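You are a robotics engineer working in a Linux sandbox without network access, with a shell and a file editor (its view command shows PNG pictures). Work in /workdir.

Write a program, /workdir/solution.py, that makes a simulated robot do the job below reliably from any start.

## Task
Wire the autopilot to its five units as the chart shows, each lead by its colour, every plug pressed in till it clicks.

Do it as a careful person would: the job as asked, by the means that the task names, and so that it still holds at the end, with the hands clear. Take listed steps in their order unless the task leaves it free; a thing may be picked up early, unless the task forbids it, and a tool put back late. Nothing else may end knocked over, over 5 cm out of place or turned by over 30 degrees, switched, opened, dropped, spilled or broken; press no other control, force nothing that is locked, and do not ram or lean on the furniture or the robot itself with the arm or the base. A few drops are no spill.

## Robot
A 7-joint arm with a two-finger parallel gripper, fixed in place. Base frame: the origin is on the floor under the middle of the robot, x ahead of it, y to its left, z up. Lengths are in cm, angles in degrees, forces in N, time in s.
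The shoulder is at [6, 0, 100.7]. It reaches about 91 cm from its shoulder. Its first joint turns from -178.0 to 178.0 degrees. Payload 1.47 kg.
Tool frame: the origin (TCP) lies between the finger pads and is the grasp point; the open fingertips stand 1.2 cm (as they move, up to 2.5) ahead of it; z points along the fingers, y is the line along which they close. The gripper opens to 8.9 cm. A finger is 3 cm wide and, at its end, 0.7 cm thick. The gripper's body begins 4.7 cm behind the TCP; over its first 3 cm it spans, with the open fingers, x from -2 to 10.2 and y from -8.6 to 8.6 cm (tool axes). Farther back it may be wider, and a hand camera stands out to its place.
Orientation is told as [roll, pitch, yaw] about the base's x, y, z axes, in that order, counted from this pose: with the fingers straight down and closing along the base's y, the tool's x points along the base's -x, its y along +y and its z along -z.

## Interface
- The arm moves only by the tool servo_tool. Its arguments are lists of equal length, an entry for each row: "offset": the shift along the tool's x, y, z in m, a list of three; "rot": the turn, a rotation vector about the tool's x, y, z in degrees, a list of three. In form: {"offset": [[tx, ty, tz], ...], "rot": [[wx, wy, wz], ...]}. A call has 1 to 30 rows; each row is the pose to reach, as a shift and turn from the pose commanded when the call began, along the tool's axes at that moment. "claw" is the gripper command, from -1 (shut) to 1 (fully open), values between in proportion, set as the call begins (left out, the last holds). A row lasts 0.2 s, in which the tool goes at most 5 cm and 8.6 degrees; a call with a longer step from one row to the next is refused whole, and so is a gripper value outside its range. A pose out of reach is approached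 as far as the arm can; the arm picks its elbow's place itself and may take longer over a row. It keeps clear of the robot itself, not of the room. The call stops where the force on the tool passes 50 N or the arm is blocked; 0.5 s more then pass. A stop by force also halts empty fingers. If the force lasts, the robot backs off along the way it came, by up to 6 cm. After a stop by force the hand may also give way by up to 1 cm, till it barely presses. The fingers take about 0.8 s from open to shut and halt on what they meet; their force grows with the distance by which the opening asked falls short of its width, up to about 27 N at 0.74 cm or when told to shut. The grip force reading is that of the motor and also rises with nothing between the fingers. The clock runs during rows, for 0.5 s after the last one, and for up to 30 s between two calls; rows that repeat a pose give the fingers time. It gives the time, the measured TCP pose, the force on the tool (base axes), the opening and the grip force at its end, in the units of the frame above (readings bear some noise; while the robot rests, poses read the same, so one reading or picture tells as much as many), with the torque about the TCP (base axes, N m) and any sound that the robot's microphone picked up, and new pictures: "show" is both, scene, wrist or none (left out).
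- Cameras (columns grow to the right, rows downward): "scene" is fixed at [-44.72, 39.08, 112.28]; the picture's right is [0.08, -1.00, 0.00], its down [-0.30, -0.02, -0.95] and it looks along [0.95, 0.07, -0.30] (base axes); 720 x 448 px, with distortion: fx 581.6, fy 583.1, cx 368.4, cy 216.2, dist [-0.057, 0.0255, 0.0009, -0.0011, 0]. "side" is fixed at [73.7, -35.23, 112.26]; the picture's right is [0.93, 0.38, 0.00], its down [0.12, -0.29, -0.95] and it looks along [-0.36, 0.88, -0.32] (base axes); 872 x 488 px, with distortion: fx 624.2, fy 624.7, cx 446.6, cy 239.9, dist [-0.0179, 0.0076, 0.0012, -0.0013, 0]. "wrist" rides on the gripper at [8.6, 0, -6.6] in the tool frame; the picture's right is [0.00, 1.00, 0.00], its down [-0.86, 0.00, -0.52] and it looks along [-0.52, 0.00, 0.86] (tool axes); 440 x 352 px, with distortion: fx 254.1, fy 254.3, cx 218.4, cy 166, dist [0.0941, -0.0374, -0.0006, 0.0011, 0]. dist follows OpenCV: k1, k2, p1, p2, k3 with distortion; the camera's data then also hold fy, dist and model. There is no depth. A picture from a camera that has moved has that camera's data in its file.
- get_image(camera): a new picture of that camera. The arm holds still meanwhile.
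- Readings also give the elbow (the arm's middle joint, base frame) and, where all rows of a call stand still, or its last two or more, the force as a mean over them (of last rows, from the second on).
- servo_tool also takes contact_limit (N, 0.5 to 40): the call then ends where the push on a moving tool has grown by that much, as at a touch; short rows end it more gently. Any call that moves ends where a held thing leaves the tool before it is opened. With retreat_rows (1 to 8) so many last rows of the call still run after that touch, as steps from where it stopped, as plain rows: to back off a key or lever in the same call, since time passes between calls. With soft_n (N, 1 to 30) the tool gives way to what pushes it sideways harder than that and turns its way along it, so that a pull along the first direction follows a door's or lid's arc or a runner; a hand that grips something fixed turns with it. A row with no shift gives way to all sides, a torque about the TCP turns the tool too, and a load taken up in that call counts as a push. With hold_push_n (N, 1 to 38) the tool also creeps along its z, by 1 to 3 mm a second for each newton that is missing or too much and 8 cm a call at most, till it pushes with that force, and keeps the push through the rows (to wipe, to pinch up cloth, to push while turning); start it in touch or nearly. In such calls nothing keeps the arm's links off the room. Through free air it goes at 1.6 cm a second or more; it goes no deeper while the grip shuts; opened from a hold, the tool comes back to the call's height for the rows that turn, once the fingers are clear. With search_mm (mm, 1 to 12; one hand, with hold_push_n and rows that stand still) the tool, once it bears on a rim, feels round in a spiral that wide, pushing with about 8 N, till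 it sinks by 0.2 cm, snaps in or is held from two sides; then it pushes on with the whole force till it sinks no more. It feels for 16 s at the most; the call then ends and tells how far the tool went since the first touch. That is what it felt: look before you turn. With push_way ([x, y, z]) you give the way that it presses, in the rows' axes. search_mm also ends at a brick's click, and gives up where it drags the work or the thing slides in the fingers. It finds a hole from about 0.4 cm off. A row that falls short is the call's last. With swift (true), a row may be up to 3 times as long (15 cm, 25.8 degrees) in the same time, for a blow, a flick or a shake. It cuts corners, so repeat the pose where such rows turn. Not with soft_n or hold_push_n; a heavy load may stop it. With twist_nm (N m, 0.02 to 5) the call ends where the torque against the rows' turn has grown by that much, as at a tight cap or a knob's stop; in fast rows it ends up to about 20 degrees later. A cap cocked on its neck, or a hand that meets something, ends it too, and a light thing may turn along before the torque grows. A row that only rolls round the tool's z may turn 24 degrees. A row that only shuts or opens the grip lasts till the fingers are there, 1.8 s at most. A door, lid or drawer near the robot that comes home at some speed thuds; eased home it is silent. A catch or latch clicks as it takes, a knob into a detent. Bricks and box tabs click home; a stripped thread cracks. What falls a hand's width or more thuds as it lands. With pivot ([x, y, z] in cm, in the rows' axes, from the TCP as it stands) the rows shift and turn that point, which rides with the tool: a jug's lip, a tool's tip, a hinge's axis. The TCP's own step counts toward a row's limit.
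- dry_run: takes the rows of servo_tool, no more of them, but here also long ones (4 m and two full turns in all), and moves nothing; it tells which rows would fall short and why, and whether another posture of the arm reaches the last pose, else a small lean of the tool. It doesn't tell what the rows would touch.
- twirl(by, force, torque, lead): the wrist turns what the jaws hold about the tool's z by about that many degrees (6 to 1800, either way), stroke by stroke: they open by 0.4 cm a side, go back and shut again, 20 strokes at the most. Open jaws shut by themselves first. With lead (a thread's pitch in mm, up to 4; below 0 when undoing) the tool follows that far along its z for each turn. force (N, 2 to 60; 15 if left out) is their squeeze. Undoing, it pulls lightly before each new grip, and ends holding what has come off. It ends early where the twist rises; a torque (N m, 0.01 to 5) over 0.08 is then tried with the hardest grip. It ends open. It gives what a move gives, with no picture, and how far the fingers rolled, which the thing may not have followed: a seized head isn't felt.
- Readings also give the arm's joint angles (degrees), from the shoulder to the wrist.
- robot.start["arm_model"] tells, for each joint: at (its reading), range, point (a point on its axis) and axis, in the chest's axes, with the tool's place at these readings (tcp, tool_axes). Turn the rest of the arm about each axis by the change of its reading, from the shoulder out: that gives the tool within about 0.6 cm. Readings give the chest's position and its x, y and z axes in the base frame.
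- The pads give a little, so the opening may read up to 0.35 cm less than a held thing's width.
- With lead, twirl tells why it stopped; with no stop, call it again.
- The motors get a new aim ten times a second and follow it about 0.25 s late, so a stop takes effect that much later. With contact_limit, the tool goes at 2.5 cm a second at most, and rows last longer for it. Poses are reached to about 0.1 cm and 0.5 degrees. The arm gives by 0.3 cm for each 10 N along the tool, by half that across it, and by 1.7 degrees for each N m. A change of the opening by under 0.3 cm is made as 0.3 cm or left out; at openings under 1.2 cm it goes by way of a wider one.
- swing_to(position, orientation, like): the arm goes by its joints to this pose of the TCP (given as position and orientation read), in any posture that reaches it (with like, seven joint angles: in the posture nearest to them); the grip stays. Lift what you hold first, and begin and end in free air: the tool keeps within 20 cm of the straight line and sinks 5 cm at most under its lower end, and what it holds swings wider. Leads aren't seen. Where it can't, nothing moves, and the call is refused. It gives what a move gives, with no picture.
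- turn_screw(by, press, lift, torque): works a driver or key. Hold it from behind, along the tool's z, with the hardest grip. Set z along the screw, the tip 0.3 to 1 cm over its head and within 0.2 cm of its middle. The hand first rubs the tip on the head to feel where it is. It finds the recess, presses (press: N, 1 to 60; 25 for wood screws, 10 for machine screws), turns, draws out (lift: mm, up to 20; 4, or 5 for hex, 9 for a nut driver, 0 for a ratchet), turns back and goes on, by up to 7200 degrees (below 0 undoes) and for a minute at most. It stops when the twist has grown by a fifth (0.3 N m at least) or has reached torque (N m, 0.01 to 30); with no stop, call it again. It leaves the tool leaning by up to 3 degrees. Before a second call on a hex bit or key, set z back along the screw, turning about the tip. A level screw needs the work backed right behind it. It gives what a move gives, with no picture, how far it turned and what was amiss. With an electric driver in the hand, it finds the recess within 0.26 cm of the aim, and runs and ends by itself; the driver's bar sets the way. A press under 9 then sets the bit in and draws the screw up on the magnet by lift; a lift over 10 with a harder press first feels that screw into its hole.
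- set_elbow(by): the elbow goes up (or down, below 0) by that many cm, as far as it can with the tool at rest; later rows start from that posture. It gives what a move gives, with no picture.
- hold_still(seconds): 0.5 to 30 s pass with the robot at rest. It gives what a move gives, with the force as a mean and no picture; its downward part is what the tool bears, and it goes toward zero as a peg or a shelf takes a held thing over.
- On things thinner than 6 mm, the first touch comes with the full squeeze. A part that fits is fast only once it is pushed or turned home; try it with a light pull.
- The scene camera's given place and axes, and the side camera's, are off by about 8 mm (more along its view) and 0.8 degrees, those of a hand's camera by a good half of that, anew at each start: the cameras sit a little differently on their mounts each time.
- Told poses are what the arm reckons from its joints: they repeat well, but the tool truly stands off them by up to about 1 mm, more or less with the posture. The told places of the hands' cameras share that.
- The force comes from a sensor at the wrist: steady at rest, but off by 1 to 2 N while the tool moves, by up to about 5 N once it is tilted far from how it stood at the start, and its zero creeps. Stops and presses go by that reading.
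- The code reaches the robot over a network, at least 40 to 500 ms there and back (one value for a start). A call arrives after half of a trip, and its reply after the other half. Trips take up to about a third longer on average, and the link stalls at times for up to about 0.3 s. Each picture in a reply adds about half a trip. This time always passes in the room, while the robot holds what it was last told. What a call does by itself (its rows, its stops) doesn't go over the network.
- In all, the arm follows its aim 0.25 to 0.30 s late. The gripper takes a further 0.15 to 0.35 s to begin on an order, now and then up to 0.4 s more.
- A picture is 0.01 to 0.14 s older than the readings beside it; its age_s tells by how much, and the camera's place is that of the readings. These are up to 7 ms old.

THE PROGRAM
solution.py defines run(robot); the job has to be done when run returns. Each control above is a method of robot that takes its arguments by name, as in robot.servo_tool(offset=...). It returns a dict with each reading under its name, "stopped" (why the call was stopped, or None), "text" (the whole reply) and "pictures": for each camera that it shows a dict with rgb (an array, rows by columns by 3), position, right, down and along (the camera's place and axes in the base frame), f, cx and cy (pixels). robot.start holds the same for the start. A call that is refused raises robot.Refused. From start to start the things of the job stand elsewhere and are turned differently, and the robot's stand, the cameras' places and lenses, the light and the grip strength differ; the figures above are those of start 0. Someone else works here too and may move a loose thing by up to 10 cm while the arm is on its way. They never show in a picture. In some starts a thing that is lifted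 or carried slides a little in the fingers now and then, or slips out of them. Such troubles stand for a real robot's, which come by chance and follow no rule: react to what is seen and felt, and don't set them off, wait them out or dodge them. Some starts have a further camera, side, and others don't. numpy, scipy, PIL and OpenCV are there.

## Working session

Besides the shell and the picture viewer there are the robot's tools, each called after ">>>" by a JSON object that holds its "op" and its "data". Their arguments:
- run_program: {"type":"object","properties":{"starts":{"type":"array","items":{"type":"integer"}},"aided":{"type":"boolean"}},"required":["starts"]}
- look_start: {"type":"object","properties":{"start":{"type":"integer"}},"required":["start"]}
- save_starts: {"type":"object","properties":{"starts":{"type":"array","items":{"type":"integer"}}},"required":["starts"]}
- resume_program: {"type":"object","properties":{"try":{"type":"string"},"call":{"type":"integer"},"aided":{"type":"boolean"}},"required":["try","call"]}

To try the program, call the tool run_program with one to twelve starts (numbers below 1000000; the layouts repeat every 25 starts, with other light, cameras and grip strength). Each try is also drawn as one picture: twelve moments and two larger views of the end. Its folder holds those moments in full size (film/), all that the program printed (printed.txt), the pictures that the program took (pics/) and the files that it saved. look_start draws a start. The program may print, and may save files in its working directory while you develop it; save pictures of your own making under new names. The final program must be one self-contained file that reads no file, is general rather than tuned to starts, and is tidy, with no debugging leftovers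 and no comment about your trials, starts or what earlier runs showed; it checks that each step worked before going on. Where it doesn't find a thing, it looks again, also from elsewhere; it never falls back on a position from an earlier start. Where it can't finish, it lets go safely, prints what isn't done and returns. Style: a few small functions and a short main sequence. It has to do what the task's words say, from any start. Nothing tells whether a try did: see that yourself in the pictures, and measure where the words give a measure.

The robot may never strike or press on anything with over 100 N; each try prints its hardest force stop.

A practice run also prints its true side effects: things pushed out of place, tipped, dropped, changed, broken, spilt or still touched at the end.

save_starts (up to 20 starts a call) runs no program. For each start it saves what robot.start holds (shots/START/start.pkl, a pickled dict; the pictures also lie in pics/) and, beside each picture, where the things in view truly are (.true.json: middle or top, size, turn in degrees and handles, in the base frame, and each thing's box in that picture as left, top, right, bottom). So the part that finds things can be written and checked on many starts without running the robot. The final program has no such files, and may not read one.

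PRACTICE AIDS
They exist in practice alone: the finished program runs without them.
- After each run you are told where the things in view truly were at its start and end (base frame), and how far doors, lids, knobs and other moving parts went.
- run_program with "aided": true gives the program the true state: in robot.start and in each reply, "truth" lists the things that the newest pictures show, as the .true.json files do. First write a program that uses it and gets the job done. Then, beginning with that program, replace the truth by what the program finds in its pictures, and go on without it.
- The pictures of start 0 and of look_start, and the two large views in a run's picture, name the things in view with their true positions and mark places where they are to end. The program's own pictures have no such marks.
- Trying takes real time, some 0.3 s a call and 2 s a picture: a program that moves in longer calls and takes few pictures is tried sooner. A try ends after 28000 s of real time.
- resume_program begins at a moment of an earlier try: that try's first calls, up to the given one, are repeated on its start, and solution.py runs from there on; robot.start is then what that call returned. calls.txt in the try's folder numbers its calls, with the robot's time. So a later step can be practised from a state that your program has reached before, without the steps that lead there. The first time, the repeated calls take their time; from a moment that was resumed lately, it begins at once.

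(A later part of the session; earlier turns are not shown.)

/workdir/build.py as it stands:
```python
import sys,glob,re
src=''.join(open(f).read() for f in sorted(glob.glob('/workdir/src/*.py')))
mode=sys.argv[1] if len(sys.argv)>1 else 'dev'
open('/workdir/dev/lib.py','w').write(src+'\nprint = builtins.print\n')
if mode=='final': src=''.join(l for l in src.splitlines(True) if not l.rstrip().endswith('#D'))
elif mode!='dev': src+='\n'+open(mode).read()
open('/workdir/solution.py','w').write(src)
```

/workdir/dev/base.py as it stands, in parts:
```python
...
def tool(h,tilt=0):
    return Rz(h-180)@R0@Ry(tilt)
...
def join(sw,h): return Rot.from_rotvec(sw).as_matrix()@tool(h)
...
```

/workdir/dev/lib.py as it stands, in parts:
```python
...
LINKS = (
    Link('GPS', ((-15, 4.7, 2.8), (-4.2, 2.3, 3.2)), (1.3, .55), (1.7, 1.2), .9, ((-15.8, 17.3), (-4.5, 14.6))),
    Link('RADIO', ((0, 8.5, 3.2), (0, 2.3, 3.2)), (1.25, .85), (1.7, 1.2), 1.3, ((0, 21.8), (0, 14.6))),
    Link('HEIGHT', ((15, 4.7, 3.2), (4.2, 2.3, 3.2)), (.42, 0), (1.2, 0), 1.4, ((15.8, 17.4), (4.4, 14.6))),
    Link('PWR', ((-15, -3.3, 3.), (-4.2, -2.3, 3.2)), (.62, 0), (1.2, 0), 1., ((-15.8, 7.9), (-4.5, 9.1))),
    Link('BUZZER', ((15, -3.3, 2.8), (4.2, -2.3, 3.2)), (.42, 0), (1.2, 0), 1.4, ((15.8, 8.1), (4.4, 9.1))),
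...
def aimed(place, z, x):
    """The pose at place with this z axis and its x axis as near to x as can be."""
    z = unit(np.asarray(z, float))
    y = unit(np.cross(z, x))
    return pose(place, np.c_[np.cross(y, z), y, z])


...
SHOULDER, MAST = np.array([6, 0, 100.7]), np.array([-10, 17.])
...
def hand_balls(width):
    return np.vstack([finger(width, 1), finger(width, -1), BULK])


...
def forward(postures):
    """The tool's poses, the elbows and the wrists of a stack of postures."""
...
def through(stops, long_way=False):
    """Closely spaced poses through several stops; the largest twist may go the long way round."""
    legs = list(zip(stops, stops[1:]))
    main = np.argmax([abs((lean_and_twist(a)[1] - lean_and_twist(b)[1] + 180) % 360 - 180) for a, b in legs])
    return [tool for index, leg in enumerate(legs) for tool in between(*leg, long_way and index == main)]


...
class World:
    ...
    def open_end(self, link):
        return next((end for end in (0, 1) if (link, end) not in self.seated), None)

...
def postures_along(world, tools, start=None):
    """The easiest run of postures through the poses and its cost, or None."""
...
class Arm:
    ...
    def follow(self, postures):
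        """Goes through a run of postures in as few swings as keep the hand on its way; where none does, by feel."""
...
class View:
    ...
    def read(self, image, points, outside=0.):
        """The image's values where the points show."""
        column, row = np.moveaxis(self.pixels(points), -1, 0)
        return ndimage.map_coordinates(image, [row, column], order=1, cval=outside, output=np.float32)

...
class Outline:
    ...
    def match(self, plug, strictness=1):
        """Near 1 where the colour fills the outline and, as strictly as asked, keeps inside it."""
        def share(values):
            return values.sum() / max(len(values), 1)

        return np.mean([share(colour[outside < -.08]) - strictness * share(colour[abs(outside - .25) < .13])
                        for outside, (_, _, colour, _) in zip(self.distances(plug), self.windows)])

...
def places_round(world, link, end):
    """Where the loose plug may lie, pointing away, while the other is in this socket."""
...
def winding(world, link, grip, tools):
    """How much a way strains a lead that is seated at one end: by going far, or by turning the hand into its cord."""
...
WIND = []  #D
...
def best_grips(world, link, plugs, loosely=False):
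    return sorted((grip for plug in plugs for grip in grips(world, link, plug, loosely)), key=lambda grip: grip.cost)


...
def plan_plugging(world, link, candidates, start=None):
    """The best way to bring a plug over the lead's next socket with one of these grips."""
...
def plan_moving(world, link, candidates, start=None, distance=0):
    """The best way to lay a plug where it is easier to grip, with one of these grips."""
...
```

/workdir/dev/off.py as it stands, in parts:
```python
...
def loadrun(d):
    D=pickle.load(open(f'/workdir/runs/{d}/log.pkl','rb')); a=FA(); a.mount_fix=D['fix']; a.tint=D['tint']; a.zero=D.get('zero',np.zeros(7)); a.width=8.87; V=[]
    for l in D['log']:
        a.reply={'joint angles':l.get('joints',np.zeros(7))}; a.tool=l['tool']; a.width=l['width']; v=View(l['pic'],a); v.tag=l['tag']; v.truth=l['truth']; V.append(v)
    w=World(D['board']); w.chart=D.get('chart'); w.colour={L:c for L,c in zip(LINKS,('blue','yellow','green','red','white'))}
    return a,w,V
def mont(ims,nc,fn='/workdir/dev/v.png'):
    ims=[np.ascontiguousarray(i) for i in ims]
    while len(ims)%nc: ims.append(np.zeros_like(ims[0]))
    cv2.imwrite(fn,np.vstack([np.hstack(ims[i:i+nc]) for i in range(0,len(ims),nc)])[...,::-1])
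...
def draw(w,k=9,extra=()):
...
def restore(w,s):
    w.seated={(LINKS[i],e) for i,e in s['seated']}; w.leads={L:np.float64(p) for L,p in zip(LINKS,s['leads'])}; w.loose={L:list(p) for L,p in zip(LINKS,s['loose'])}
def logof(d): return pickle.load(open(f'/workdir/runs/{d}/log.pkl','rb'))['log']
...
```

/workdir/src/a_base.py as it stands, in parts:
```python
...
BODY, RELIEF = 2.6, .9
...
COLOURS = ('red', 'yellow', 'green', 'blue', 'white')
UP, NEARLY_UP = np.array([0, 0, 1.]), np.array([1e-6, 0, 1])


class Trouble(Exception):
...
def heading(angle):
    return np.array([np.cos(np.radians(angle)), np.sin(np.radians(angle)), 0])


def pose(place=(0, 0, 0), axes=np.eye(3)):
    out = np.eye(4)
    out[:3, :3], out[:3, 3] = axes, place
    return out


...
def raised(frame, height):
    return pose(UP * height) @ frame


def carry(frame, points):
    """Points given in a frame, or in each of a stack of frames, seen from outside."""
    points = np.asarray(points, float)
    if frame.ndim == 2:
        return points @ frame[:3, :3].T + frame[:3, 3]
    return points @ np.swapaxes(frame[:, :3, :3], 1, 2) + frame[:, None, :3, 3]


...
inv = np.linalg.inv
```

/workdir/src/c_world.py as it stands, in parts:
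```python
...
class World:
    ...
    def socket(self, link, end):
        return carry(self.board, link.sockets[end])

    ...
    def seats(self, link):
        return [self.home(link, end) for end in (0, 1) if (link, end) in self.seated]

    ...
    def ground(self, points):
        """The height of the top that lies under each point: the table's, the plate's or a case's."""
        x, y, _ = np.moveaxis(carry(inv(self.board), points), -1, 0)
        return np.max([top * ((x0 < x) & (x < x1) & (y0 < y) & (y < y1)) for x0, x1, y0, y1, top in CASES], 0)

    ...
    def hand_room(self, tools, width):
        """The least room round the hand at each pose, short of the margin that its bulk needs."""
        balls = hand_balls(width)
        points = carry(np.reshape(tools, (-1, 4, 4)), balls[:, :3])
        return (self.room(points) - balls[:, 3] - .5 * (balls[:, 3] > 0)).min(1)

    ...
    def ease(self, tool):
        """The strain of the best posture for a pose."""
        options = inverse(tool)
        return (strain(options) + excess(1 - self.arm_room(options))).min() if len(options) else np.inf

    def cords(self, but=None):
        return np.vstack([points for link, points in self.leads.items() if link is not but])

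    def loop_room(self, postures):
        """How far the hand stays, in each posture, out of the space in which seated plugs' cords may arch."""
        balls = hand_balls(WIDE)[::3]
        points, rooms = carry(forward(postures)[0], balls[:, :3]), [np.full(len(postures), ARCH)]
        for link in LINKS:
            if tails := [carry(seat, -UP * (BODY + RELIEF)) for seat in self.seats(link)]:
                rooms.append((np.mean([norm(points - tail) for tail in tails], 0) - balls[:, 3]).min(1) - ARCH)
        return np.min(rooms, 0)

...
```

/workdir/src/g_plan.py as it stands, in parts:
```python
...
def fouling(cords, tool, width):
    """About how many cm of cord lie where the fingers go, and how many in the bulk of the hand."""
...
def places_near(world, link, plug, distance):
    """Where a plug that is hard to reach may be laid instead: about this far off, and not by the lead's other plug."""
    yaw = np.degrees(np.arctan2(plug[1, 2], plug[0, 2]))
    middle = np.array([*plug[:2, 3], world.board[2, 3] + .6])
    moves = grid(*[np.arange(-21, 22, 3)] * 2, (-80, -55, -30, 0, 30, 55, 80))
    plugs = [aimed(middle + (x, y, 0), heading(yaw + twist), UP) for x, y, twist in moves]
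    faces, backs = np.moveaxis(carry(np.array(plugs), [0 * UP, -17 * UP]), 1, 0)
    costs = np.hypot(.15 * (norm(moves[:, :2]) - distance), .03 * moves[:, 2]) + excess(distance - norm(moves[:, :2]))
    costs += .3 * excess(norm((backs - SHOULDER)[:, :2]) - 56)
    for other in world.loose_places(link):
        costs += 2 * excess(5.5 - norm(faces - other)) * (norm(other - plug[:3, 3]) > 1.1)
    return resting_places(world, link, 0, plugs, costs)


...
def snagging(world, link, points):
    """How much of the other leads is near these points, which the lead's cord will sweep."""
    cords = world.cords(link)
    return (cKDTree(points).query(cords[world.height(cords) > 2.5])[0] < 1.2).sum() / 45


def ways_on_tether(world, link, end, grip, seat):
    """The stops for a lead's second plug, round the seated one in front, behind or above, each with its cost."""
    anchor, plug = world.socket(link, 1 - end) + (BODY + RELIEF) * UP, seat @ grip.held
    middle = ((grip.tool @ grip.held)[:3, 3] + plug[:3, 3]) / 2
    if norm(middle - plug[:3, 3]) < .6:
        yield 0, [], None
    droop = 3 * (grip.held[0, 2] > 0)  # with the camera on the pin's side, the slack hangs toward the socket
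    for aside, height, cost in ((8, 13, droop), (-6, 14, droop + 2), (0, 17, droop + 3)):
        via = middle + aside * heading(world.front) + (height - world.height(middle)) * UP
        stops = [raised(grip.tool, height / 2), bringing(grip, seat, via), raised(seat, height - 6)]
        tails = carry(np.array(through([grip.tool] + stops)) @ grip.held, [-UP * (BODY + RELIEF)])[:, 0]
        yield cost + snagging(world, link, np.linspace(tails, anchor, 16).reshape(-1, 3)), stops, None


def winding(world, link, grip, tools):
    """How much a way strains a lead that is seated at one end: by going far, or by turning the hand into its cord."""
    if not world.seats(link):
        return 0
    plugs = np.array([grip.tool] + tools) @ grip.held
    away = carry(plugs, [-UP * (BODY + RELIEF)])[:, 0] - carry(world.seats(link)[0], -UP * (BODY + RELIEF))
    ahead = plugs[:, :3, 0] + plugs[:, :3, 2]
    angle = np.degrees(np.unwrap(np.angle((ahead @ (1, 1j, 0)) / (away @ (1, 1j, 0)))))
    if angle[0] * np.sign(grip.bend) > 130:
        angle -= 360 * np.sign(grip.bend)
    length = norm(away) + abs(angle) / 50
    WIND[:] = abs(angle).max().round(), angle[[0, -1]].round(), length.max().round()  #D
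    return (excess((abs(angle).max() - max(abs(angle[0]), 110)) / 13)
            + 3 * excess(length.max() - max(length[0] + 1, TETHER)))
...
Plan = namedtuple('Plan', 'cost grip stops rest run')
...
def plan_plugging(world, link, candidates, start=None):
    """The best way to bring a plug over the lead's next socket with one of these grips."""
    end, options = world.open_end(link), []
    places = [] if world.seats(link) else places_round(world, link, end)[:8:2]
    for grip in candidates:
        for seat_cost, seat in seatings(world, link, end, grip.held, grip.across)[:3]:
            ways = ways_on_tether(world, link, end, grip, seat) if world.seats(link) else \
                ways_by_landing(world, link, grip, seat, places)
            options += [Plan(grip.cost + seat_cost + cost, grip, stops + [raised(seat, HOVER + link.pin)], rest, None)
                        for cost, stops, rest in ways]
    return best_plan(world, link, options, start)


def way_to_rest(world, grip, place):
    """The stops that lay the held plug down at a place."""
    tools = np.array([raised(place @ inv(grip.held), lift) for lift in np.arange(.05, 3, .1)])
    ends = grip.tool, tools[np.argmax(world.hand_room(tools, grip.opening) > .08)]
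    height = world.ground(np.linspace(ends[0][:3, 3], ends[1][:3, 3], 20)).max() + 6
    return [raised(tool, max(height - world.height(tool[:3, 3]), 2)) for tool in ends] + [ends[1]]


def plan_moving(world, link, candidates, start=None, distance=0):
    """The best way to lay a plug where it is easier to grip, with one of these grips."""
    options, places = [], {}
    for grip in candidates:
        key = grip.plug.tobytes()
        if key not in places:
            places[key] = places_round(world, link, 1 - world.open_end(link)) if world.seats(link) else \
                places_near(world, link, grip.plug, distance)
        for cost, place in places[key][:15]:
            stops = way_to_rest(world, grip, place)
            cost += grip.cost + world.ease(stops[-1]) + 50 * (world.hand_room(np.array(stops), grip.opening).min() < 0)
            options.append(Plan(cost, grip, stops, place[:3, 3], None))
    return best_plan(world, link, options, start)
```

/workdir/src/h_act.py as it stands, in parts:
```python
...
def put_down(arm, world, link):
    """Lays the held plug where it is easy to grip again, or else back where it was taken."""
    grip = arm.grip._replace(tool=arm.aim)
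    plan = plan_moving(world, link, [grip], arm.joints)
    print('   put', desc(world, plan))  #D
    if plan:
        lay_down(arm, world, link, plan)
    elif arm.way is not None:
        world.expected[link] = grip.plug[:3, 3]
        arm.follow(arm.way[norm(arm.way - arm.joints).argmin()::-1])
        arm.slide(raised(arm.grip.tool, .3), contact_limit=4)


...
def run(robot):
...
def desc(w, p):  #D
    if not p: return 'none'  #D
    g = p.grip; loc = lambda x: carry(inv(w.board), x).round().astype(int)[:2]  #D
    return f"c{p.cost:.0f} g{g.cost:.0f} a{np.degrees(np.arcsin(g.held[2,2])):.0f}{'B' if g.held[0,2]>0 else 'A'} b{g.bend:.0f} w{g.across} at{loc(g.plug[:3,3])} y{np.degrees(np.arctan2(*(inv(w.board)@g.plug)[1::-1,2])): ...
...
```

```bash
cd /workdir && python3 - <<'EOF'
import re
def sub(fn, old, new, cnt=1):
    s=open(fn).read()
    assert s.count(old)==cnt, (fn, s.count(old), old)
    open(fn,'w').write(s.replace(old,new))
G='src/g_plan.py'
sub(G,'''    yaw = np.degrees(np.arctan2(plug[1, 2], plug[0, 2]))
''','''    yaw = np.angle((plug[:3, 0] + plug[:3, 2]) @ (1, 1j, 0), deg=True)
''')
sub(G,'''def ways_on_tether(world, link, end, grip, seat):
    """The stops for a lead's second plug, round the seated one in front, behind or above, each with its cost."""
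    anchor, plug = world.socket(link, 1 - end) + (BODY + RELIEF) * UP, seat @ grip.held
    middle = ((grip.tool @ grip.held)[:3, 3] + plug[:3, 3]) / 2
''','''def sweeping(world, link, grip, stops):
    """How much of the other leads the cord sweeps on a way, between the held plug and the seated one."""
    tails = carry(np.array(through([grip.tool] + stops)) @ grip.held, [TAIL])[:, 0]
    return sum(snagging(world, link, np.linspace(tails, carry(seat, TAIL), 16).reshape(-1, 3))
               for seat in world.seats(link))


def ways_on_tether(world, link, grip, seat):
    """The stops for a lead's second plug, round the seated one in front, behind or above, each with its cost."""
    plug = seat @ grip.held
    middle = ((grip.tool @ grip.held)[:3, 3] + plug[:3, 3]) / 2
''')
sub(G,'''        tails = carry(np.array(through([grip.tool] + stops)) @ grip.held, [-UP * (BODY + RELIEF)])[:, 0]
        yield cost + snagging(world, link, np.linspace(tails, anchor, 16).reshape(-1, 3)), stops, None
''','''        yield cost + sweeping(world, link, grip, stops), stops, None
''')
sub(G,'''    away = carry(plugs, [-UP * (BODY + RELIEF)])[:, 0] - carry(world.seats(link)[0], -UP * (BODY + RELIEF))
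''','''    away = carry(plugs, [TAIL])[:, 0] - carry(world.seats(link)[0], TAIL)
''')
sub(G,"ways_on_tether(world, link, end, grip, seat) if","ways_on_tether(world, link, grip, seat) if")
sub(G,'''def way_to_rest(world, grip, place):
    """The stops that lay the held plug down at a place."""
    tools = np.array([raised(place @ inv(grip.held), lift) for lift in np.arange(.05, 3, .1)])
    ends = grip.tool, tools[np.argmax(world.hand_room(tools, grip.opening) > .08)]
    height = world.ground(np.linspace(ends[0][:3, 3], ends[1][:3, 3], 20)).max() + 6
    return [raised(tool, max(height - world.height(tool[:3, 3]), 2)) for tool in ends] + [ends[1]]
''','''def ways_to_rest(world, link, grip, place):
    """The stops that lay the held plug down at a place, each with its cost: by the low, straight way, and if
    other leads arch in that, also over or round them."""
    tools = np.array([raised(place @ inv(grip.held), lift) for lift in np.arange(.05, 3, .1)])
    rest = tools[np.argmax(world.hand_room(tools, grip.opening) > .08)]
    low = world.ground(np.linspace(grip.tool[:3, 3], rest[:3, 3], 20)).max() + 6
    arches = world.cords(link)[world.height(world.cords(link)) > 4]
    for aside, height in ((0, low), (0, 17), (8, 13), (-6, 14)):
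        first, last = (raised(tool, max(height - world.height(tool[:3, 3]), 2)) for tool in (grip.tool, rest))
        via = pose((first[:3, 3] + last[:3, 3]) / 2 + aside * heading(world.front), first[:3, :3])
        stops = [first, via, last, rest] if aside else [first, last, rest]
        cost = sweeping(world, link, grip, stops) + sum(
            fouling(arches, tool, grip.across) @ (1, .3) for tool in through([grip.tool] + stops)[::2])
        yield cost + 2 * (height > low) + 50 * (world.hand_room(np.array(stops), grip.opening).min() < 0), stops
        if cost < 2:
            return
''')
sub(G,'''            stops = way_to_rest(world, grip, place)
            cost += grip.cost + world.ease(stops[-1]) + 50 * (world.hand_room(np.array(stops), grip.opening).min() < 0)
            options.append(Plan(cost, grip, stops, place[:3, 3], None))
''','''            options += [Plan(cost + grip.cost + way_cost + world.ease(stops[-1]), grip, stops, place[:3, 3], None)
                        for way_cost, stops in ways_to_rest(world, link, grip, place)]
''')
sub('src/c_world.py',"carry(seat, -UP * (BODY + RELIEF))","carry(seat, TAIL)")
sub('src/a_base.py',"UP, NEARLY_UP = np.array([0, 0, 1.]), np.array([1e-6, 0, 1])\n","UP, NEARLY_UP = np.array([0, 0, 1.]), np.array([1e-6, 0, 1])\nTAIL = -UP * (BODY + RELIEF)  # where the cord leaves a plug\n")
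EOF
grep -n "way_to_rest\|BODY + RELIEF" src/*.py; cat dev/t68.py | head -30; grep -n ' plan ' runs/055_start346/dbg.txt | sed -n 7,11p | cut -c1-150
```

```text
src/a_base.py:62:TAIL = -UP * (BODY + RELIEF)  # where the cord leaves a plug
src/c_world.py:49:        boxes += [(self.board @ pose(link.sockets[end]), (link.body[0] / 2, .6, BODY + RELIEF))
from off import *
import time
for d,n in (('054_start311',12),('054_start304',14)):
  a,w,V=loadrun(d); LG=logof(d); S=[l['state'] for l in LG if 'state' in l][:n]
  for s in S:
    restore(w,s); L=next(L for L in sorted(LINKS,key=lambda link: abs(link.sockets[1][0]) - link.sockets[1][1]) if w.open_end(L) is not None)
    t=time.time(); G=best_grips(w,L,w.loose[L]); t1=time.time()-t; G2=best_grips(w,L,w.loose[L],True)
    print(w.colour[L],w.open_end(L),len(G),[round(g.cost) for g in G[:4]],len(G2),[round(g.cost) for g in G2[:3]],f'{t1:.1f} {time.time()-t-t1:.1f}s')
71:red 0 plan c9 g0 a14A b1 w1.2 at[-23  -3] y8 dip-0 roll0 rest[-31   6] y123 move none t 785.0 n 68
78:red 1 plan c15 g1 a14A b-1 w1.2 at[-29   6] y175 dip0 roll-0 move none t 888.6 n 75
99:red 1 plan c11 g3 a28A b-1 w1.2 at[-24   7] y148 dip13 roll-0 move none t 1025.6 n 83
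107:white 0 plan c5 g0 a14A b-1 w1.2 at[27 -1] y-166 dip0 roll-0 rest[31  6] y28 move none t 1128.2 n 90
114:white 1 plan none move c2 g0 a0B b1 w1.2 at[30  5] y-1 dip0 roll0 rest[31  6] y30 t 1231.5 n 97
```

```bash
cd /workdir && python3 - <<'EOF'
def sub(fn, old, new, cnt=1):
    s=open(fn).read()
    assert s.count(old)==cnt, (fn, s.count(old), old)
    open(fn,'w').write(s.replace(old,new))
sub('src/h_act.py','''    grip = arm.grip._replace(tool=arm.aim)
    plan = plan_moving(world, link, [grip], arm.joints)
''','''    grip = arm.grip._replace(tool=arm.aim, plug=arm.aim @ arm.grip.held)
    plan = plan_moving(world, link, [grip], arm.joints)
''')
sub('src/h_act.py','''        world.expected[link] = grip.plug[:3, 3]
        arm.follow(arm.way''','''        world.expected[link] = arm.grip.plug[:3, 3]
        arm.follow(arm.way''')
EOF
python3 build.py; cat > dev/t70.py <<'EOF'
from off import *
import time,sys,re,builtins
from multiprocessing import Pool
P=builtins.print
def one(arg):
    d,only=arg
    a,w,V=loadrun(d); LG=logof(d); out=[]
    for line in open(f'/workdir/runs/{d}/dbg.txt'):
        m=re.match(r'(\w+) (\d) plan c.* move none .* n (\d+)',line)
        if not m or (only and int(m[3]) not in only): continue
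        n=int(m[3]); L=LINKS[('blue','yellow','green','red','white').index(m[1])]
        restore(w,LG[n-1]['state']); w.expected={}
        plan=plan_plugging(w,L,best_grips(w,L,w.loose[L]))
        if plan is None: continue
        if plan.rest is not None: w.expected[L]=plan.rest
        w.leads[L]=np.zeros((0,3))
        tool=raised(plan.stops[-1],.5); g=plan.grip._replace(tool=tool,plug=tool@plan.grip.held)
        t=time.time(); p=plan_moving(w,L,[g],plan.run[-1]); t=time.time()-t
        s=f'{d} {m[1]} {m[2]} n{n} '+desc(w,p)[:]+f' {t:.1f}s'
        if p:
            place=p.stops[-1]@g.held
            pl=aimed(np.r_[p.rest],place[:3,2],UP)
            s+=f' stops{len(p.stops)} h{w.height(p.stops[0][:3,3]):.0f} ways '+str([round(c) for c,_ in ways_to_rest(w,L,g,pl)])
        out.append(s)
    return out
jobs=[('055_start346',[75]),('055_start348',[122])]+[(d,None) for d in ('055_start342','055_start347','055_start333')]
with Pool(2) as p:
    for o in p.imap(one,jobs): P('\n'.join(o))
EOF
cd dev && time python3 t70.py
```

```text
055_start346 red 1 n75 c7 g1 a14A b-1 w1.2 at[-4 -2] y-28 dipnan roll0 rest[-25   9] y130 2.9s stops3 h10 ways [1]
055_start348 blue 1 n122 c11 g2 a50B b-1 w1.2 at[-4  2] y21 dip90 roll0 rest[-30  17] y140 4.7s stops3 h11 ways [2]
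055_start342 yellow 0 n26 c20 g5 a55B b-1 w1.7 at[0 8] y119 dip90 roll0 rest[-25   4] y-170 2.0s stops3 h11 ways [0]
055_start342 yellow 1 n33 c23 g5 a14A b1 w1.7 at[0 2] y-32 dip90 roll0 rest[-2  0] y-100 1.5s stops3 h10 ways [0]
055_start342 blue 0 n40 c14 g6 a55B b1 w1.7 at[-15   5] y46 dip90 roll0 rest[-32   5] y-170 1.3s stops3 h10 ways [0]
055_start342 blue 1 n47 c15 g11 a60B b-1 w1.7 at[-4  2] y-50 dip90 roll0 rest[-34   5] y-180 2.0s stops3 h11 ways [0]
055_start342 green 0 n60 c5 g0 a14A b-1 w1.2 at[15  5] y-45 dip90 roll0 rest[32  0] y10 1.6s stops3 h10 ways [0]
055_start342 green 1 n67 c8 g1 a14A b-1 w1.2 at[4 2] y-56 dip90 roll0 rest[34  5] y0 4.2s stops3 h10 ways [0]
055_start342 red 0 n74 c5 g0 a14A b1 w1.2 at[-15  -3] y-145 dipnan roll0 rest[-28  14] y165 1.9s stops3 h10 ways [0]
055_start342 red 1 n81 c6 g1 a23A b-1 w1.2 at[-4 -2] y135 dip90 roll0 rest[-31   6] y150 2.6s stops3 h10 ways [0]
055_start342 white 0 n88 c8 g1 a14A b-1 w1.2 at[15 -3] y118 dip90 roll0 rest[26  3] y20 1.6s stops3 h10 ways [0]
055_start342 white 1 n95 c8 g0 a14A b1 w1.2 at[ 4 -2] y-58 dipnan roll0 rest[25  9] y50 6.2s stops3 h10 ways [0]
055_start347 yellow 0 n32 c21 g3 a60B b1 w1.7 at[0 9] y149 dip90 roll0 rest[-23   2] y-170 2.0s stops3 h11 ways [0]
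055_start347 yellow 1 n39 c12 g1 a28A b-1 w1.2 at[0 2] y-154 dip90 roll0 rest[2 0] y-80 1.4s stops3 h11 ways [0]
055_start347 blue 0 n46 c17 g8 a60B b1 w1.7 at[-15   5] y-40 dip90 roll0 rest[-30   3] y-170 1.7s stops3 h10 ways [0]
055_start347 blue 1 n53 c14 g10 a35A b-1 w1.7 at[-4  2] y-117 dip90 roll0 rest[-34   5] y180 2.2s stops3 h10 ways [0]
055_start347 green 0 n66 c14 g4 a19A b-1 w1.2 at[15  5] y-69 dip90 roll0 rest[32  0] y20 1.3s stops3 h11 ways [0]
055_start347 green 1 n73 c16 g9 a23A b1 w1.2 at[4 2] y135 dip90 roll0 rest[31  5] y-0 3.4s stops3 h11 ways [0]
055_start347 red 0 n80 c6 g0 a14A b1 w1.2 at[-15  -3] y42 dip90 roll0 rest[-30  -1] y140 2.2s stops3 h10 ways [0]
055_start347 red 1 n87 none 2.1s
055_start347 white 0 n94 c11 g0 a14A b1 w1.2 at[15 -3] y-96 dip90 roll0 rest[34 -1] y5 1.5s stops3 h10 ways [0]
055_start347 white 1 n107 c11 g0 a14A b1 w1.2 at[ 4 -2] y-60 dip90 roll0 rest[25  9] y50 5.7s stops3 h17 ways [6, 2]
055_start333 yellow 0 n32 c19 g4 a50B b1 w1.7 at[0 8] y101 dip90 roll0 rest[-25   4] y-170 1.8s stops3 h11 ways [0]
055_start333 yellow 1 n39 c12 g1 a28A b-1 w1.2 at[0 2] y-9 dip90 roll0 rest[-2  0] y-100 0.9s stops3 h11 ways [0]
055_start333 yellow 1 n47 c12 g1 a28A b-1 w1.2 at[0 2] y-22 dip90 roll0 rest[-2  0] y-100 0.9s stops3 h11 ways [0]
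055_start333 blue 0 n54 c22 g8 a23A b1 w1.7 at[-15   5] y-118 dip90 roll0 rest[-32   5] y-170 1.6s stops3 h10 ways [0]
055_start333 blue 1 n61 c21 g12 a35A b-0 w1.7 at[-4  2] y-124 dipnan roll0 rest[-30  17] y140 1.6s stops3 h10 ways [1]
055_start333 green 0 n68 c6 g0 a14A b-1 w1.2 at[15  5] y135 dip90 roll0 rest[32 13] y35 1.2s stops3 h10 ways [0]
055_start333 green 1 n75 c11 g0 a14A b1 w1.2 at[4 2] y-71 dip90 roll0 rest[24  3] y-10 3.4s stops3 h10 ways [0]
055_start333 red 0 n82 c6 g0 a14A b1 w1.2 at[-15  -3] y-81 dip90 roll0 rest[-34  -1] y180 1.6s stops3 h10 ways [0]
055_start333 red 1 n89 c4 g0 a28A b-1 w1.2 at[-4 -2] y9 dip90 roll0 rest[-31   6] y150 2.2s stops3 h10 ways [0]
055_start333 white 0 n96 c7 g0 a14A b-1 w1.2 at[15 -3] y135 dip90 roll0 rest[32  1] y10 1.5s stops3 h10 ways [0]
055_start333 white 1 n103 c4 g0 a19A b1 w1.2 at[ 4 -2] y135 dip90 roll0 rest[31  6] y30 1.7s stops3 h11 ways [0]/workdir/dev/lib.py:1654: RuntimeWarning: invalid value encountered in arcsin
  return f"c{p.cost:.0f} g{g.cost:.0f} a{np.degrees(np.arcsin(g.held[2,2])):.0f}{'B' if g.held[0,2]>0 else 'A'} b{g.bend:.0f} w{g.across} at{loc(g.plug[:3,3])} y{np.degrees(np.arctan2(*(inv(w.board)@g.plug)[1::-1,2])):.0f} dip{-np.degrees(np.arcsin(g.plug[2,2])):.0f} roll{np.degrees(np.arcsin(g.plug[2,1])):.0f}" + (f" rest{loc(p.rest)} y{np.degrees(np.arctan2(*(inv(w.board)@p.stops[-1]@g.held)[1::-1,2])):.0f}" if p.rest is not None else '')  #D

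real	2m5.611s
user	3m19.581s
sys	0m1.385s
```

```bash
cd /workdir/dev && cat > t71.py <<'EOF'
from off import *
import builtins; P=builtins.print
ims=[]
for d,n,li in (('055_start346',75,3),('055_start348',122,0)):
    a,w,V=loadrun(d); LG=logof(d); L=LINKS[li]; restore(w,LG[n-1]['state'])
    plan=plan_plugging(w,L,best_grips(w,L,w.loose[L]))
    tool=raised(plan.stops[-1],.5); g=plan.grip._replace(tool=tool,plug=tool@plan.grip.held)
    p=plan_moving(w,L,[g],plan.run[-1])
    T=forward(p.run)[0]
    pts=np.vstack([carry(t,[(0,0,2.5),(0,0,0),(0,0,-7.5),(0,0,-13),(9,0,-8.5)]) for t in T])
    ims.append(draw(w,extra=pts)[:, :560])
    P(d,[len(w.leads[l]) for l in LINKS],[ (fouling(w.cords(L),t,1.2)).round(1).tolist() for t in T])
mont(ims,2)
EOF
python3 t71.py 2>&1 | grep -v Warn; cd ..; grep -n '' runs/055_start346/calls.txt | awk -F: '$0~/t=9[789]/ || 1' | grep -n ' 97[0-9]\.\| 98[0-9]\.\| 99[0-9]\.' | cut -c1-200 | head -20
```

```text
055_start346 [739, 786, 648, 706, 874] [[0.0, 0.0], [0.0, 0.0], [0.0, 0.0], [0.0, 0.0], [0.0, 0.0], [0.0, 0.0], [0.0, 0.0], [0.0, 0.0], [0.0, 0.0], [0.0, 0.0], [0.0, 0.0], [0.0, 0.0], [0.0, 0.0], [0.2, 0.0], [0.5, 0.0], [0.0, 0.0], [0.0, 0.0], [0.0, 0.0], [0.0, 0.0], [0.0, 0.0], [0.0, 0.0], [0.0, 0.0], [0.0, 0.0], [0.0, 0.0], [0.0, 0.0], [0.0, 0.0], [0.0, 0.0]]
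055_start348 [709, 696, 671, 727, 1194] [[0.0, 1.2], [0.0, 0.9], [0.0, 1.6], [0.0, 2.2], [0.0, 0.7], [0.0, 0.5], [0.0, 0.7], [0.0, 1.2], [0.0, 0.7], [0.0, 0.7], [0.0, 1.0], [0.0, 0.1], [0.0, 0.0], [0.0, 0.0], [0.0, 0.0], [0.0, 0.0], [0.0, 0.0], [0.0, 0.0], [0.0, 0.0], [0.0, 0.0], [0.0, 0.0], [0.0, 0.0], [0.0, 0.0], [0.0, 0.7]]
533:533:533 971.2 s servo_tool
534:534:534 972.9 s servo_tool
535:535:535 974.0 s hold_still
536:536:536 974.2 s get_image
537:537:537 975.3 s servo_tool
538:538:538 979.7 s swing_to
539:539:539 980.7 s swing_to
540:540:540 985.4 s hold_still
541:541:541 986.7 s swing_to
542:542:542 988.7 s swing_to
543:543:543 990.1 s swing_to
544:544:544 993.4 s servo_tool
545:545:545 995.7 s servo_tool
546:546:546 998.1 s servo_tool
```

View /workdir/dev/v.png

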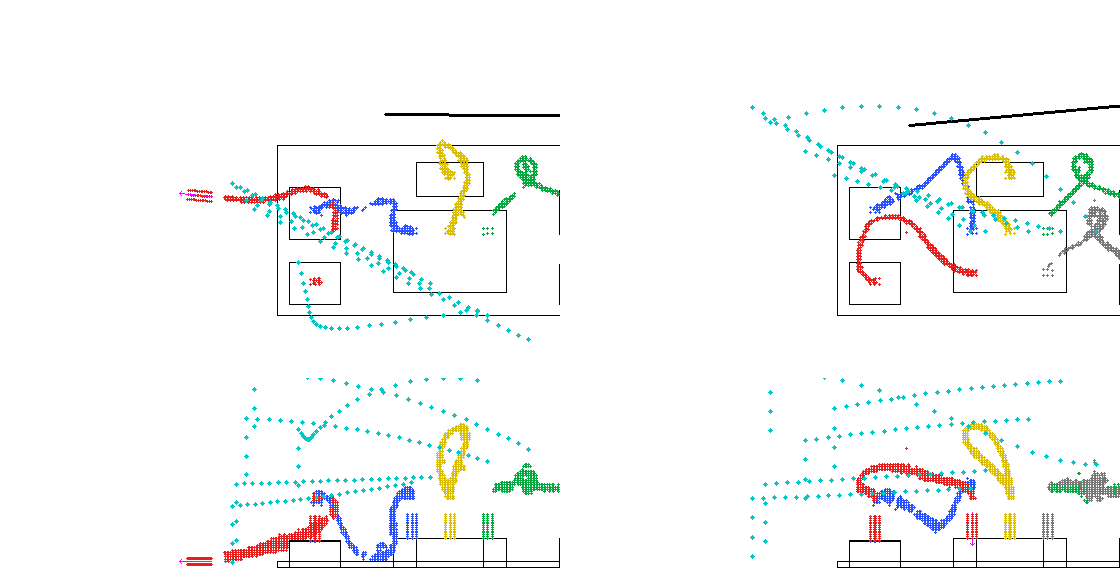

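```bash
cd /workdir && python3 - <<'EOF'
s=open('src/g_plan.py').read()
i=s.index('def ways_to_rest'); j=s.index('def plan_moving')
s=s[:i]+'''def brushing(world, link, grip, stops):
    """How closely the hand and the held plug pass the other leads' arches on a way."""
    cords = world.cords(link)
    arches = cKDTree(np.vstack([cords[world.height(cords) > 4], SHOULDER]))
    balls = np.vstack([hand_balls(grip.across), np.c_[carry(grip.held, [link.pin * UP, TAIL]), (.6, .6)]])
    room = arches.query(carry(np.array(through(stops)), balls[:, :3]))[0] - balls[:, 3]
    return np.clip(2.5 - room.min(1), 0, 4).sum()


def ways_to_rest(world, link, grip, place):
    """The stops that lay the held plug down at a place, each with its cost: by the low, straight way, and if
    other leads arch near that, also over or round them."""
    def at_height(tool, height):
        return raised(tool, max(height - world.height(tool[:3, 3]), 2))

    tools = np.array([raised(place @ inv(grip.held), lift) for lift in np.arange(.05, 3, .1)])
    rest = tools[np.argmax(world.hand_room(tools, grip.opening) > .08)]
    line = np.linspace(grip.tool[:3, 3], rest[:3, 3], 21)
    ways = [[at_height(tool, world.ground(line).max() + 6) for tool in (grip.tool, rest)]]
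    ways += [[at_height(grip.tool, height - 2), at_height(pose(line[10] + aside * heading(world.front), axes), height),
              at_height(rest, 10)] for aside, height in ((0, 20), (8, 16), (-6, 18)) for axes in [grip.tool[:3, :3]]]
    for index, stops in enumerate(ways):
        cost = sweeping(world, link, grip, stops) + brushing(world, link, grip, stops)
        stops = stops + [rest]
        yield cost + (index > 0) + 50 * (world.hand_room(np.array(stops), grip.opening).min() < 0), stops
        if cost < 1.5:
            return


'''+s[j:]
open('src/g_plan.py','w').write(s)
s=open('src/h_act.py').read()
s=s.replace("dip{-np.degrees(np.arcsin(g.plug[2,2])):.0f}","dip{-np.degrees(np.arcsin(np.clip(g.plug[2,2],-1,1))):.0f}")
open('src/h_act.py','w').write(s)
EOF
python3 build.py; cd dev; sed -i "s/h{w.height(p.stops\[0\]\[:3,3\]):.0f}/h{w.height(p.stops[0][:3,3]):.0f} via{carry(inv(w.board),p.stops[1][:3,3]).round()}/" t70.py; time python3 t70.py | cut -c5-
```

```text
start346 red 1 n75 c10 g1 a14A b-1 w1.2 at[-4 -2] y-28 dip90 roll0 rest[-24  13] y120 6.5s stops4 h18 via[-13.   4.  20.] ways [25, 1]
start348 blue 1 n122 c13 g2 a50B b-1 w1.2 at[-4  2] y21 dip90 roll0 rest[-30  17] y140 4.8s stops4 h18 via[-15.   9.  20.] ways [47, 4, 30, 57]
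start342 yellow 0 n26 c20 g5 a55B b-1 w1.7 at[0 8] y119 dip90 roll0 rest[-25   4] y-170 2.2s stops3 h11 via[-22.   5.   9.] ways [0]
start342 yellow 1 n33 c23 g5 a14A b1 w1.7 at[0 2] y-32 dip90 roll0 rest[-2  0] y-100 1.6s stops3 h10 via[-1.  2.  9.] ways [0]
start342 blue 0 n40 c14 g6 a55B b1 w1.7 at[-15   5] y46 dip90 roll0 rest[-32   5] y-170 1.4s stops3 h10 via[-29.   5.   9.] ways [0]
start342 blue 1 n47 c15 g11 a60B b-1 w1.7 at[-4  2] y-50 dip90 roll0 rest[-34   5] y-180 2.3s stops3 h11 via[-31.   5.   9.] ways [0]
start342 green 0 n60 c5 g0 a14A b-1 w1.2 at[15  5] y-45 dip90 roll0 rest[32  0] y10 2.0s stops3 h10 via[30.  0.  9.] ways [0]
start342 green 1 n67 c10 g1 a14A b-1 w1.2 at[4 2] y-56 dip90 roll0 rest[34  5] y0 4.1s stops3 h10 via[32.  5.  9.] ways [3, 1]
start342 red 0 n74 c5 g0 a14A b1 w1.2 at[-15  -3] y-145 dip90 roll0 rest[-28  14] y165 1.9s stops3 h10 via[-25.  13.   9.] ways [0]
start342 red 1 n81 c7 g1 a23A b-1 w1.2 at[-4 -2] y135 dip90 roll0 rest[-33   3] y160 2.7s stops3 h10 via[-30.   2.   9.] ways [0]
start342 white 0 n88 c8 g1 a14A b-1 w1.2 at[15 -3] y118 dip90 roll0 rest[26  3] y20 1.7s stops3 h10 via[23.  2.  9.] ways [0]
start342 white 1 n95 c10 g0 a14A b1 w1.2 at[ 4 -2] y-58 dip90 roll0 rest[26  3] y30 4.9s stops3 h10 via[24.  2.  9.] ways [0]
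start347 yellow 0 n32 c21 g3 a60B b1 w1.7 at[0 9] y149 dip90 roll0 rest[-23   2] y-170 1.6s stops3 h11 via[-20.   3.   9.] ways [0]
start347 yellow 1 n39 c12 g1 a28A b-1 w1.2 at[0 2] y-154 dip90 roll0 rest[2 0] y-80 1.3s stops3 h11 via[1. 2. 9.] ways [0]
start347 blue 0 n46 c17 g8 a60B b1 w1.7 at[-15   5] y-40 dip90 roll0 rest[-30   3] y-170 1.2s stops3 h10 via[-27.   3.   9.] ways [0]
start347 blue 1 n53 c14 g10 a35A b-1 w1.7 at[-4  2] y-117 dip90 roll0 rest[-34   5] y180 1.7s stops3 h10 via[-31.   5.   9.] ways [0]
start347 green 0 n66 c14 g4 a19A b-1 w1.2 at[15  5] y-69 dip90 roll0 rest[32  0] y20 1.4s stops3 h11 via[30. -0.  9.] ways [0]
start347 green 1 n73 c16 g9 a23A b1 w1.2 at[4 2] y135 dip90 roll0 rest[31  5] y-0 2.7s stops3 h11 via[28.  5.  9.] ways [0]
start347 red 0 n80 c6 g0 a14A b1 w1.2 at[-15  -3] y42 dip90 roll0 rest[-30  -1] y140 2.0s stops3 h10 via[-28.  -3.   9.] ways [0]
start347 red 1 n87 none 1.9s
start347 white 0 n94 c11 g0 a14A b1 w1.2 at[15 -3] y-96 dip90 roll0 rest[34 -1] y5 2.8s stops3 h10 via[32. -1.  9.] ways [0]
start347 white 1 n107 c33 g0 a14A b1 w1.2 at[ 4 -2] y-60 dip90 roll0 rest[27  7] y40 7.1s stops3 h10 via[25.  5.  9.] ways [23, 1]
start333 yellow 0 n32 c19 g4 a50B b1 w1.7 at[0 8] y101 dip90 roll0 rest[-25   4] y-170 1.9s stops3 h11 via[-22.   5.   9.] ways [0]
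start333 yellow 1 n39 c12 g1 a28A b-1 w1.2 at[0 2] y-9 dip90 roll0 rest[-2  0] y-100 0.9s stops3 h11 via[-1.  2.  9.] ways [0]
start333 yellow 1 n47 c12 g1 a28A b-1 w1.2 at[0 2] y-22 dip90 roll0 rest[-2  0] y-100 1.0s stops3 h11 via[-1.  2.  9.] ways [0]
start333 blue 0 n54 c22 g8 a23A b1 w1.7 at[-15   5] y-118 dip90 roll0 rest[-32   5] y-170 1.7s stops3 h10 via[-29.   5.   9.] ways [0]
start333 blue 1 n61 c36 g12 a35A b-0 w1.7 at[-4  2] y-124 dip90 roll0 rest[-31  14] y150 2.1s stops3 h10 via[-29.  13.   9.] ways [12, 1]
start333 green 0 n68 c6 g0 a14A b-1 w1.2 at[15  5] y135 dip90 roll0 rest[32 13] y35 1.4s stops3 h10 via[30. 12.  9.] ways [0]
start333 green 1 n75 c11 g0 a14A b1 w1.2 at[4 2] y-71 dip90 roll0 rest[24  3] y-10 3.6s stops3 h10 via[22.  4.  9.] ways [0]
start333 red 0 n82 c6 g0 a14A b1 w1.2 at[-15  -3] y-81 dip90 roll0 rest[-34  -1] y180 1.5s stops3 h10 via[-32.  -1.   9.] ways [0]
start333 red 1 n89 c9 g0 a28A b-1 w1.2 at[-4 -2] y9 dip90 roll0 rest[-27  11] y130 3.1s stops4 h18 via[-14.   3.  20.] ways [23, 1]
start333 white 0 n96 c7 g0 a14A b-1 w1.2 at[15 -3] y135 dip90 roll0 rest[32  1] y10 1.4s stops3 h10 via[30.  1.  9.] ways [0]
start333 white 1 n103 c4 g0 a19A b1 w1.2 at[ 4 -2] y135 dip90 roll0 rest[33  3] y20 1.6s stops3 h11 via[30.  2.  9.] ways [0]
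real	2m13.791s
user	3m27.080s
sys	0m0.910s
```

```bash
cd /workdir/dev && cat > t72.py <<'EOF'
from off import *
import builtins; P=builtins.print
for d,n,li in (('055_start347',107,4),('055_start333',61,0),('055_start347',87,3)):
    a,w,V=loadrun(d); LG=logof(d); L=LINKS[li]; restore(w,LG[n-1]['state'])
    plan=plan_plugging(w,L,best_grips(w,L,w.loose[L]))
    tool=raised(plan.stops[-1],.5); g=plan.grip._replace(tool=tool,plug=tool@plan.grip.held)
    w.leads[L]=np.zeros((0,3))
    for c,place in places_round(w,L,1-w.open_end(L))[:4]:
        for wc,stops in ways_to_rest(w,L,g,place):
            o=[]
            for lw in (0,1):
                T=through([g.tool]+stops,lw); wd=winding(w,L,g,T); r=postures_along(w,T,plan.run[-1])
                o.append(f'wind {wd:.0f} {WIND[0]} {WIND[2]} room {w.hand_room(np.array(T),g.across).min():.1f} run {r and round(r[1]/3)}')
            P(d,round(c),carry(inv(w.board),place[:3,3]).round(),round(wc),len(stops),*o,sep=' | ')
EOF
python3 t72.py
```

```text
055_start347 | 1 | [31.  6.  1.] | 15 | 3 | wind 367 360.0 24.0 room 0.1 run 3 | wind 2 145.0 16.0 room 0.1 run None
055_start347 | 1 | [31.  6.  1.] | 1 | 4 | wind 367 360.0 24.0 room 0.1 run 3 | wind 56 222.0 20.0 room 0.1 run None
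055_start347 | 2 | [33.  3.  1.] | 9 | 3 | wind 367 360.0 24.0 room 0.1 run 3 | wind 5 156.0 16.0 room 0.1 run None
055_start347 | 2 | [33.  3.  1.] | 1 | 4 | wind 367 360.0 24.0 room 0.1 run 3 | wind 69 233.0 20.0 room 0.1 run None
055_start347 | 2 | [31. -1.  1.] | 2 | 3 | wind 328 360.0 21.0 room 0.1 run 3 | wind 7 161.0 15.0 room 0.1 run None
055_start347 | 2 | [31. -1.  1.] | 1 | 4 | wind 328 360.0 21.0 room 0.1 run 3 | wind 60 226.0 20.0 room 0.1 run None
055_start347 | 2 | [30.  2.  1.] | 9 | 3 | wind 328 360.0 21.0 room 0.1 run 2 | wind 2 146.0 15.0 room 0.1 run None
055_start347 | 2 | [30.  2.  1.] | 1 | 4 | wind 328 360.0 21.0 room 0.1 run 3 | wind 49 217.0 20.0 room 0.1 run None
055_start333 | 1 | [-31.  14.   1.] | 12 | 3 | wind 400 360.0 23.0 room 0.1 run 3 | wind 4 137.0 16.0 room 0.1 run 7
055_start333 | 1 | [-31.  14.   1.] | 1 | 4 | wind 400 360.0 23.0 room 0.1 run 5 | wind 49 201.0 19.0 room 0.1 run 15
055_start333 | 1 | [-30.  17.   1.] | 19 | 3 | wind 400 360.0 23.0 room 0.1 run 3 | wind 0 115.0 16.0 room 0.1 run 6
055_start333 | 1 | [-30.  17.   1.] | 1 | 4 | wind 400 360.0 23.0 room 0.1 run 5 | wind 36 188.0 19.0 room 0.1 run 9
055_start333 | 1 | [-33.  11.   1.] | 7 | 3 | wind 406 360.0 23.0 room 0.1 run 3 | wind 406 360.0 23.0 room 0.1 run 7
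055_start333 | 1 | [-33.  11.   1.] | 1 | 4 | wind 406 360.0 23.0 room 0.1 run 6 | wind 69 218.0 19.0 room 0.1 run 18
055_start333 | 2 | [-29.  13.   1.] | 65 | 3 | wind 372 360.0 21.0 room -2.8 run 3 | wind 4 136.0 14.0 room -2.8 run 6
055_start333 | 2 | [-29.  13.   1.] | 51 | 4 | wind 372 360.0 21.0 room -2.8 run 5 | wind 33 184.0 18.0 room -2.8 run 11
055_start347 | 1 | [-31.   6.   1.] | 52 | 3 | wind 412 360.0 24.0 room -2.4 run 3 | wind 0 101.0 17.0 room -2.4 run 5
055_start347 | 1 | [-31.   6.   1.] | 51 | 4 | wind 412 360.0 24.0 room -2.4 run 5 | wind 44 196.0 19.0 room -2.4 run 7
055_start347 | 1 | [-33.   3.   1.] | 50 | 3 | wind 412 360.0 24.0 room -2.2 run 3 | wind 0 116.0 17.0 room -2.2 run 5
055_start347 | 2 | [-29.   5.   1.] | 51 | 3 | wind 373 360.0 21.0 room -3.4 run 3 | wind 0 95.0 14.0 room -3.4 run 5
055_start347 | 2 | [-30.   2.   1.] | 50 | 3 | wind 373 360.0 21.0 room -3.4 run 3 | wind 0 109.0 14.0 room -3.4 run 5
```

```bash
cd /workdir && python3 - <<'EOF'
s=open('src/g_plan.py').read()
i=s.index('def ways_to_rest'); j=s.index('def plan_moving')
s=s[:i]+'''def ways_to_rest(world, link, grip, place):
    """The stops that lay the held plug down at a place, each with its cost: low, or higher if other leads are near."""
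    tools = np.array([raised(place @ inv(grip.held), lift) for lift in np.arange(.05, 3, .1)])
    ends = grip.tool, tools[np.argmax(world.hand_room(tools, grip.opening) > .08)]
    low = world.ground(np.linspace(ends[0][:3, 3], ends[1][:3, 3], 20)).max() + 6
    for heights in ((low, low), (13, 12), (17, 14), (20, 15)):
        stops = [raised(tool, max(height - world.height(tool[:3, 3]), 2)) for tool, height in zip(ends, heights)]
        cost = sweeping(world, link, grip, stops) + brushing(world, link, grip, stops)
        stops.append(ends[1])
        yield cost + (heights[0] - low) / 5 + 50 * (world.hand_room(np.array(stops), grip.opening).min() < 0), stops
        if cost < 1.5:
            return


'''+s[j:]
open('src/g_plan.py','w').write(s)
EOF
python3 build.py; cd dev; sed -i "s/jobs=.*/jobs=[('055_start346',[75]),('055_start348',[122]),('055_start347',[107,87]),('055_start333',[61,89])]+[(d,None) for d in ('055_start343','055_start332')]/" t70.py; time python3 t70.py | cut -c5-
```

```text
start346 red 1 n75 c10 g1 a14A b-1 w1.2 at[-4 -2] y-28 dip90 roll0 rest[-25   9] y130 3.0s stops3 h17 via[-24.   7.  14.] ways [25, 8, 2]
start348 blue 1 n122 c15 g2 a50B b-1 w1.2 at[-4  2] y21 dip90 roll0 rest[-31  14] y150 2.3s stops3 h20 via[-29.  13.  15.] ways [52, 26, 7, 5]
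start347 red 1 n87 none 1.4s
start347 white 1 n107 c10 g0 a14A b1 w1.2 at[ 4 -2] y-60 dip90 roll0 rest[25  9] y50 5.2s stops3 h17 via[24.  7. 14.] ways [27, 12, 2]
start333 blue 1 n61 c24 g12 a35A b-0 w1.7 at[-4  2] y-124 dip90 roll0 rest[-30  17] y140 2.0s stops3 h17 via[-27.  15.  14.] ways [19, 10, 2]
start333 red 1 n89 c7 g0 a28A b-1 w1.2 at[-4 -2] y9 dip90 roll0 rest[-31   6] y150 2.1s stops3 h17 via[-29.   5.  14.] ways [10, 5, 2]
start343 yellow 0 n32 c16 g3 a55B b-1 w1.7 at[0 8] y105 dip90 roll0 rest[25  4] y-10 1.3s stops3 h11 via[22.  5.  9.] ways [0]
start343 yellow 1 n39 c11 g1 a28A b1 w1.2 at[0 2] y-31 dip90 roll0 rest[0 0] y-90 0.8s stops3 h11 via[-0.  2.  9.] ways [0]
start343 blue 0 n46 c16 g5 a55B b1 w1.7 at[-15   5] y105 dip90 roll0 rest[-32   5] y-170 1.7s stops3 h10 via[-29.   5.   9.] ways [0]
start343 blue 1 n53 c7 g3 a60B b-0 w1.2 at[-4  2] y44 dip90 roll0 rest[-31  14] y150 1.3s stops3 h13 via[-29.  13.  12.] ways [3, 1]
start343 blue 1 n58 c14 g10 a60B b-1 w1.7 at[-4  2] y171 dip90 roll0 rest[-34   5] y180 1.4s stops3 h11 via[-31.   5.   9.] ways [0]
start343 green 0 n65 c7 g1 a14A b-1 w1.2 at[15  5] y-45 dip90 roll0 rest[32  9] y35 1.3s stops3 h10 via[30.  8.  9.] ways [0]
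start343 green 1 n72 c9 g2 a19A b1 w1.2 at[4 2] y-44 dip90 roll0 rest[34  5] y-0 2.4s stops3 h11 via[31.  5.  9.] ways [0]
start343 red 0 n79 c9 g0 a14A b1 w1.2 at[-15  -3] y1 dip90 roll0 rest[-23   1] y25 2.7s stops3 h10 via[-26.  -0.   9.] ways [0]
start343 red 1 n86 c7 g1 a23A b-1 w1.2 at[-4 -2] y135 dip90 roll0 rest[-33   3] y160 2.2s stops3 h10 via[-30.   2.   9.] ways [0]
start343 white 0 n93 c7 g0 a14A b-1 w1.2 at[15 -3] y-67 dip90 roll0 rest[26  3] y20 2.0s stops3 h10 via[23.  2.  9.] ways [0]
start343 white 1 n100 c10 g0 a14A b1 w1.2 at[ 4 -2] y125 dip90 roll0 rest[27  7] y40 4.2s stops3 h13 via[25.  5. 12.] ways [5, 1]
start332 yellow 0 n32 c16 g5 a50B b-1 w1.7 at[0 8] y112 dip90 roll0 rest[-25   4] y-170 1.4s stops3 h11 via[-22.   5.   9.] ways [0]
start332 yellow 1 n39 c21 g3 a14A b1 w1.7 at[0 2] y-118 dip90 roll0 rest[2 0] y-80 0.9s stops3 h10 via[1. 2. 9.] ways [0]
start332 yellow 1 n47 c11 g1 a28A b1 w1.2 at[0 2] y-21 dip90 roll0 rest[0 0] y-90 0.8s stops3 h11 via[-0.  2.  9.] ways [0]
start332 blue 0 n54 c15 g3 a55B b1 w1.7 at[-15   5] y98 dip90 roll0 rest[-34   3] y-170 1.8s stops3 h10 via[-31.   3.   9.] ways [0]
start332 blue 1 n61 c8 g4 a60B b-1 w1.7 at[-4  2] y-73 dip90 roll0 rest[-34   5] y180 1.7s stops3 h11 via[-31.   5.   9.] ways [0]
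start332 green 0 n68 c8 g1 a14A b-1 w1.2 at[15  5] y135 dip90 roll0 rest[34  3] y10 1.3s stops3 h10 via[32.  2.  9.] ways [0]
start332 green 1 n75 c8 g2 a19A b1 w1.2 at[4 2] y-50 dip90 roll0 rest[31  2] y-10 1.8s stops3 h11 via[28.  2.  9.] ways [0]
start332 red 0 n82 c5 g0 a14A b1 w1.2 at[-15  -3] y31 dip90 roll0 rest[-28  14] y165 1.7s stops3 h10 via[-25.  13.   9.] ways [0]
start332 red 1 n89 c6 g0 a23A b-1 w1.2 at[-4 -2] y135 dip90 roll0 rest[-33   3] y160 2.1s stops3 h10 via[-30.   2.   9.] ways [0]
start332 white 0 n96 c7 g0 a14A b-1 w1.2 at[15 -3] y123 dip90 roll0 rest[26  3] y20 1.6s stops3 h10 via[23.  2.  9.] ways [0]
start332 white 1 n103 c10 g0 a14A b1 w1.2 at[ 4 -2] y-61 dip90 roll0 rest[27  7] y40 4.1s stops3 h13 via[25.  5. 12.] ways [4, 1]
real	1m9.382s
user	2m11.038s
sys	0m0.824s
```

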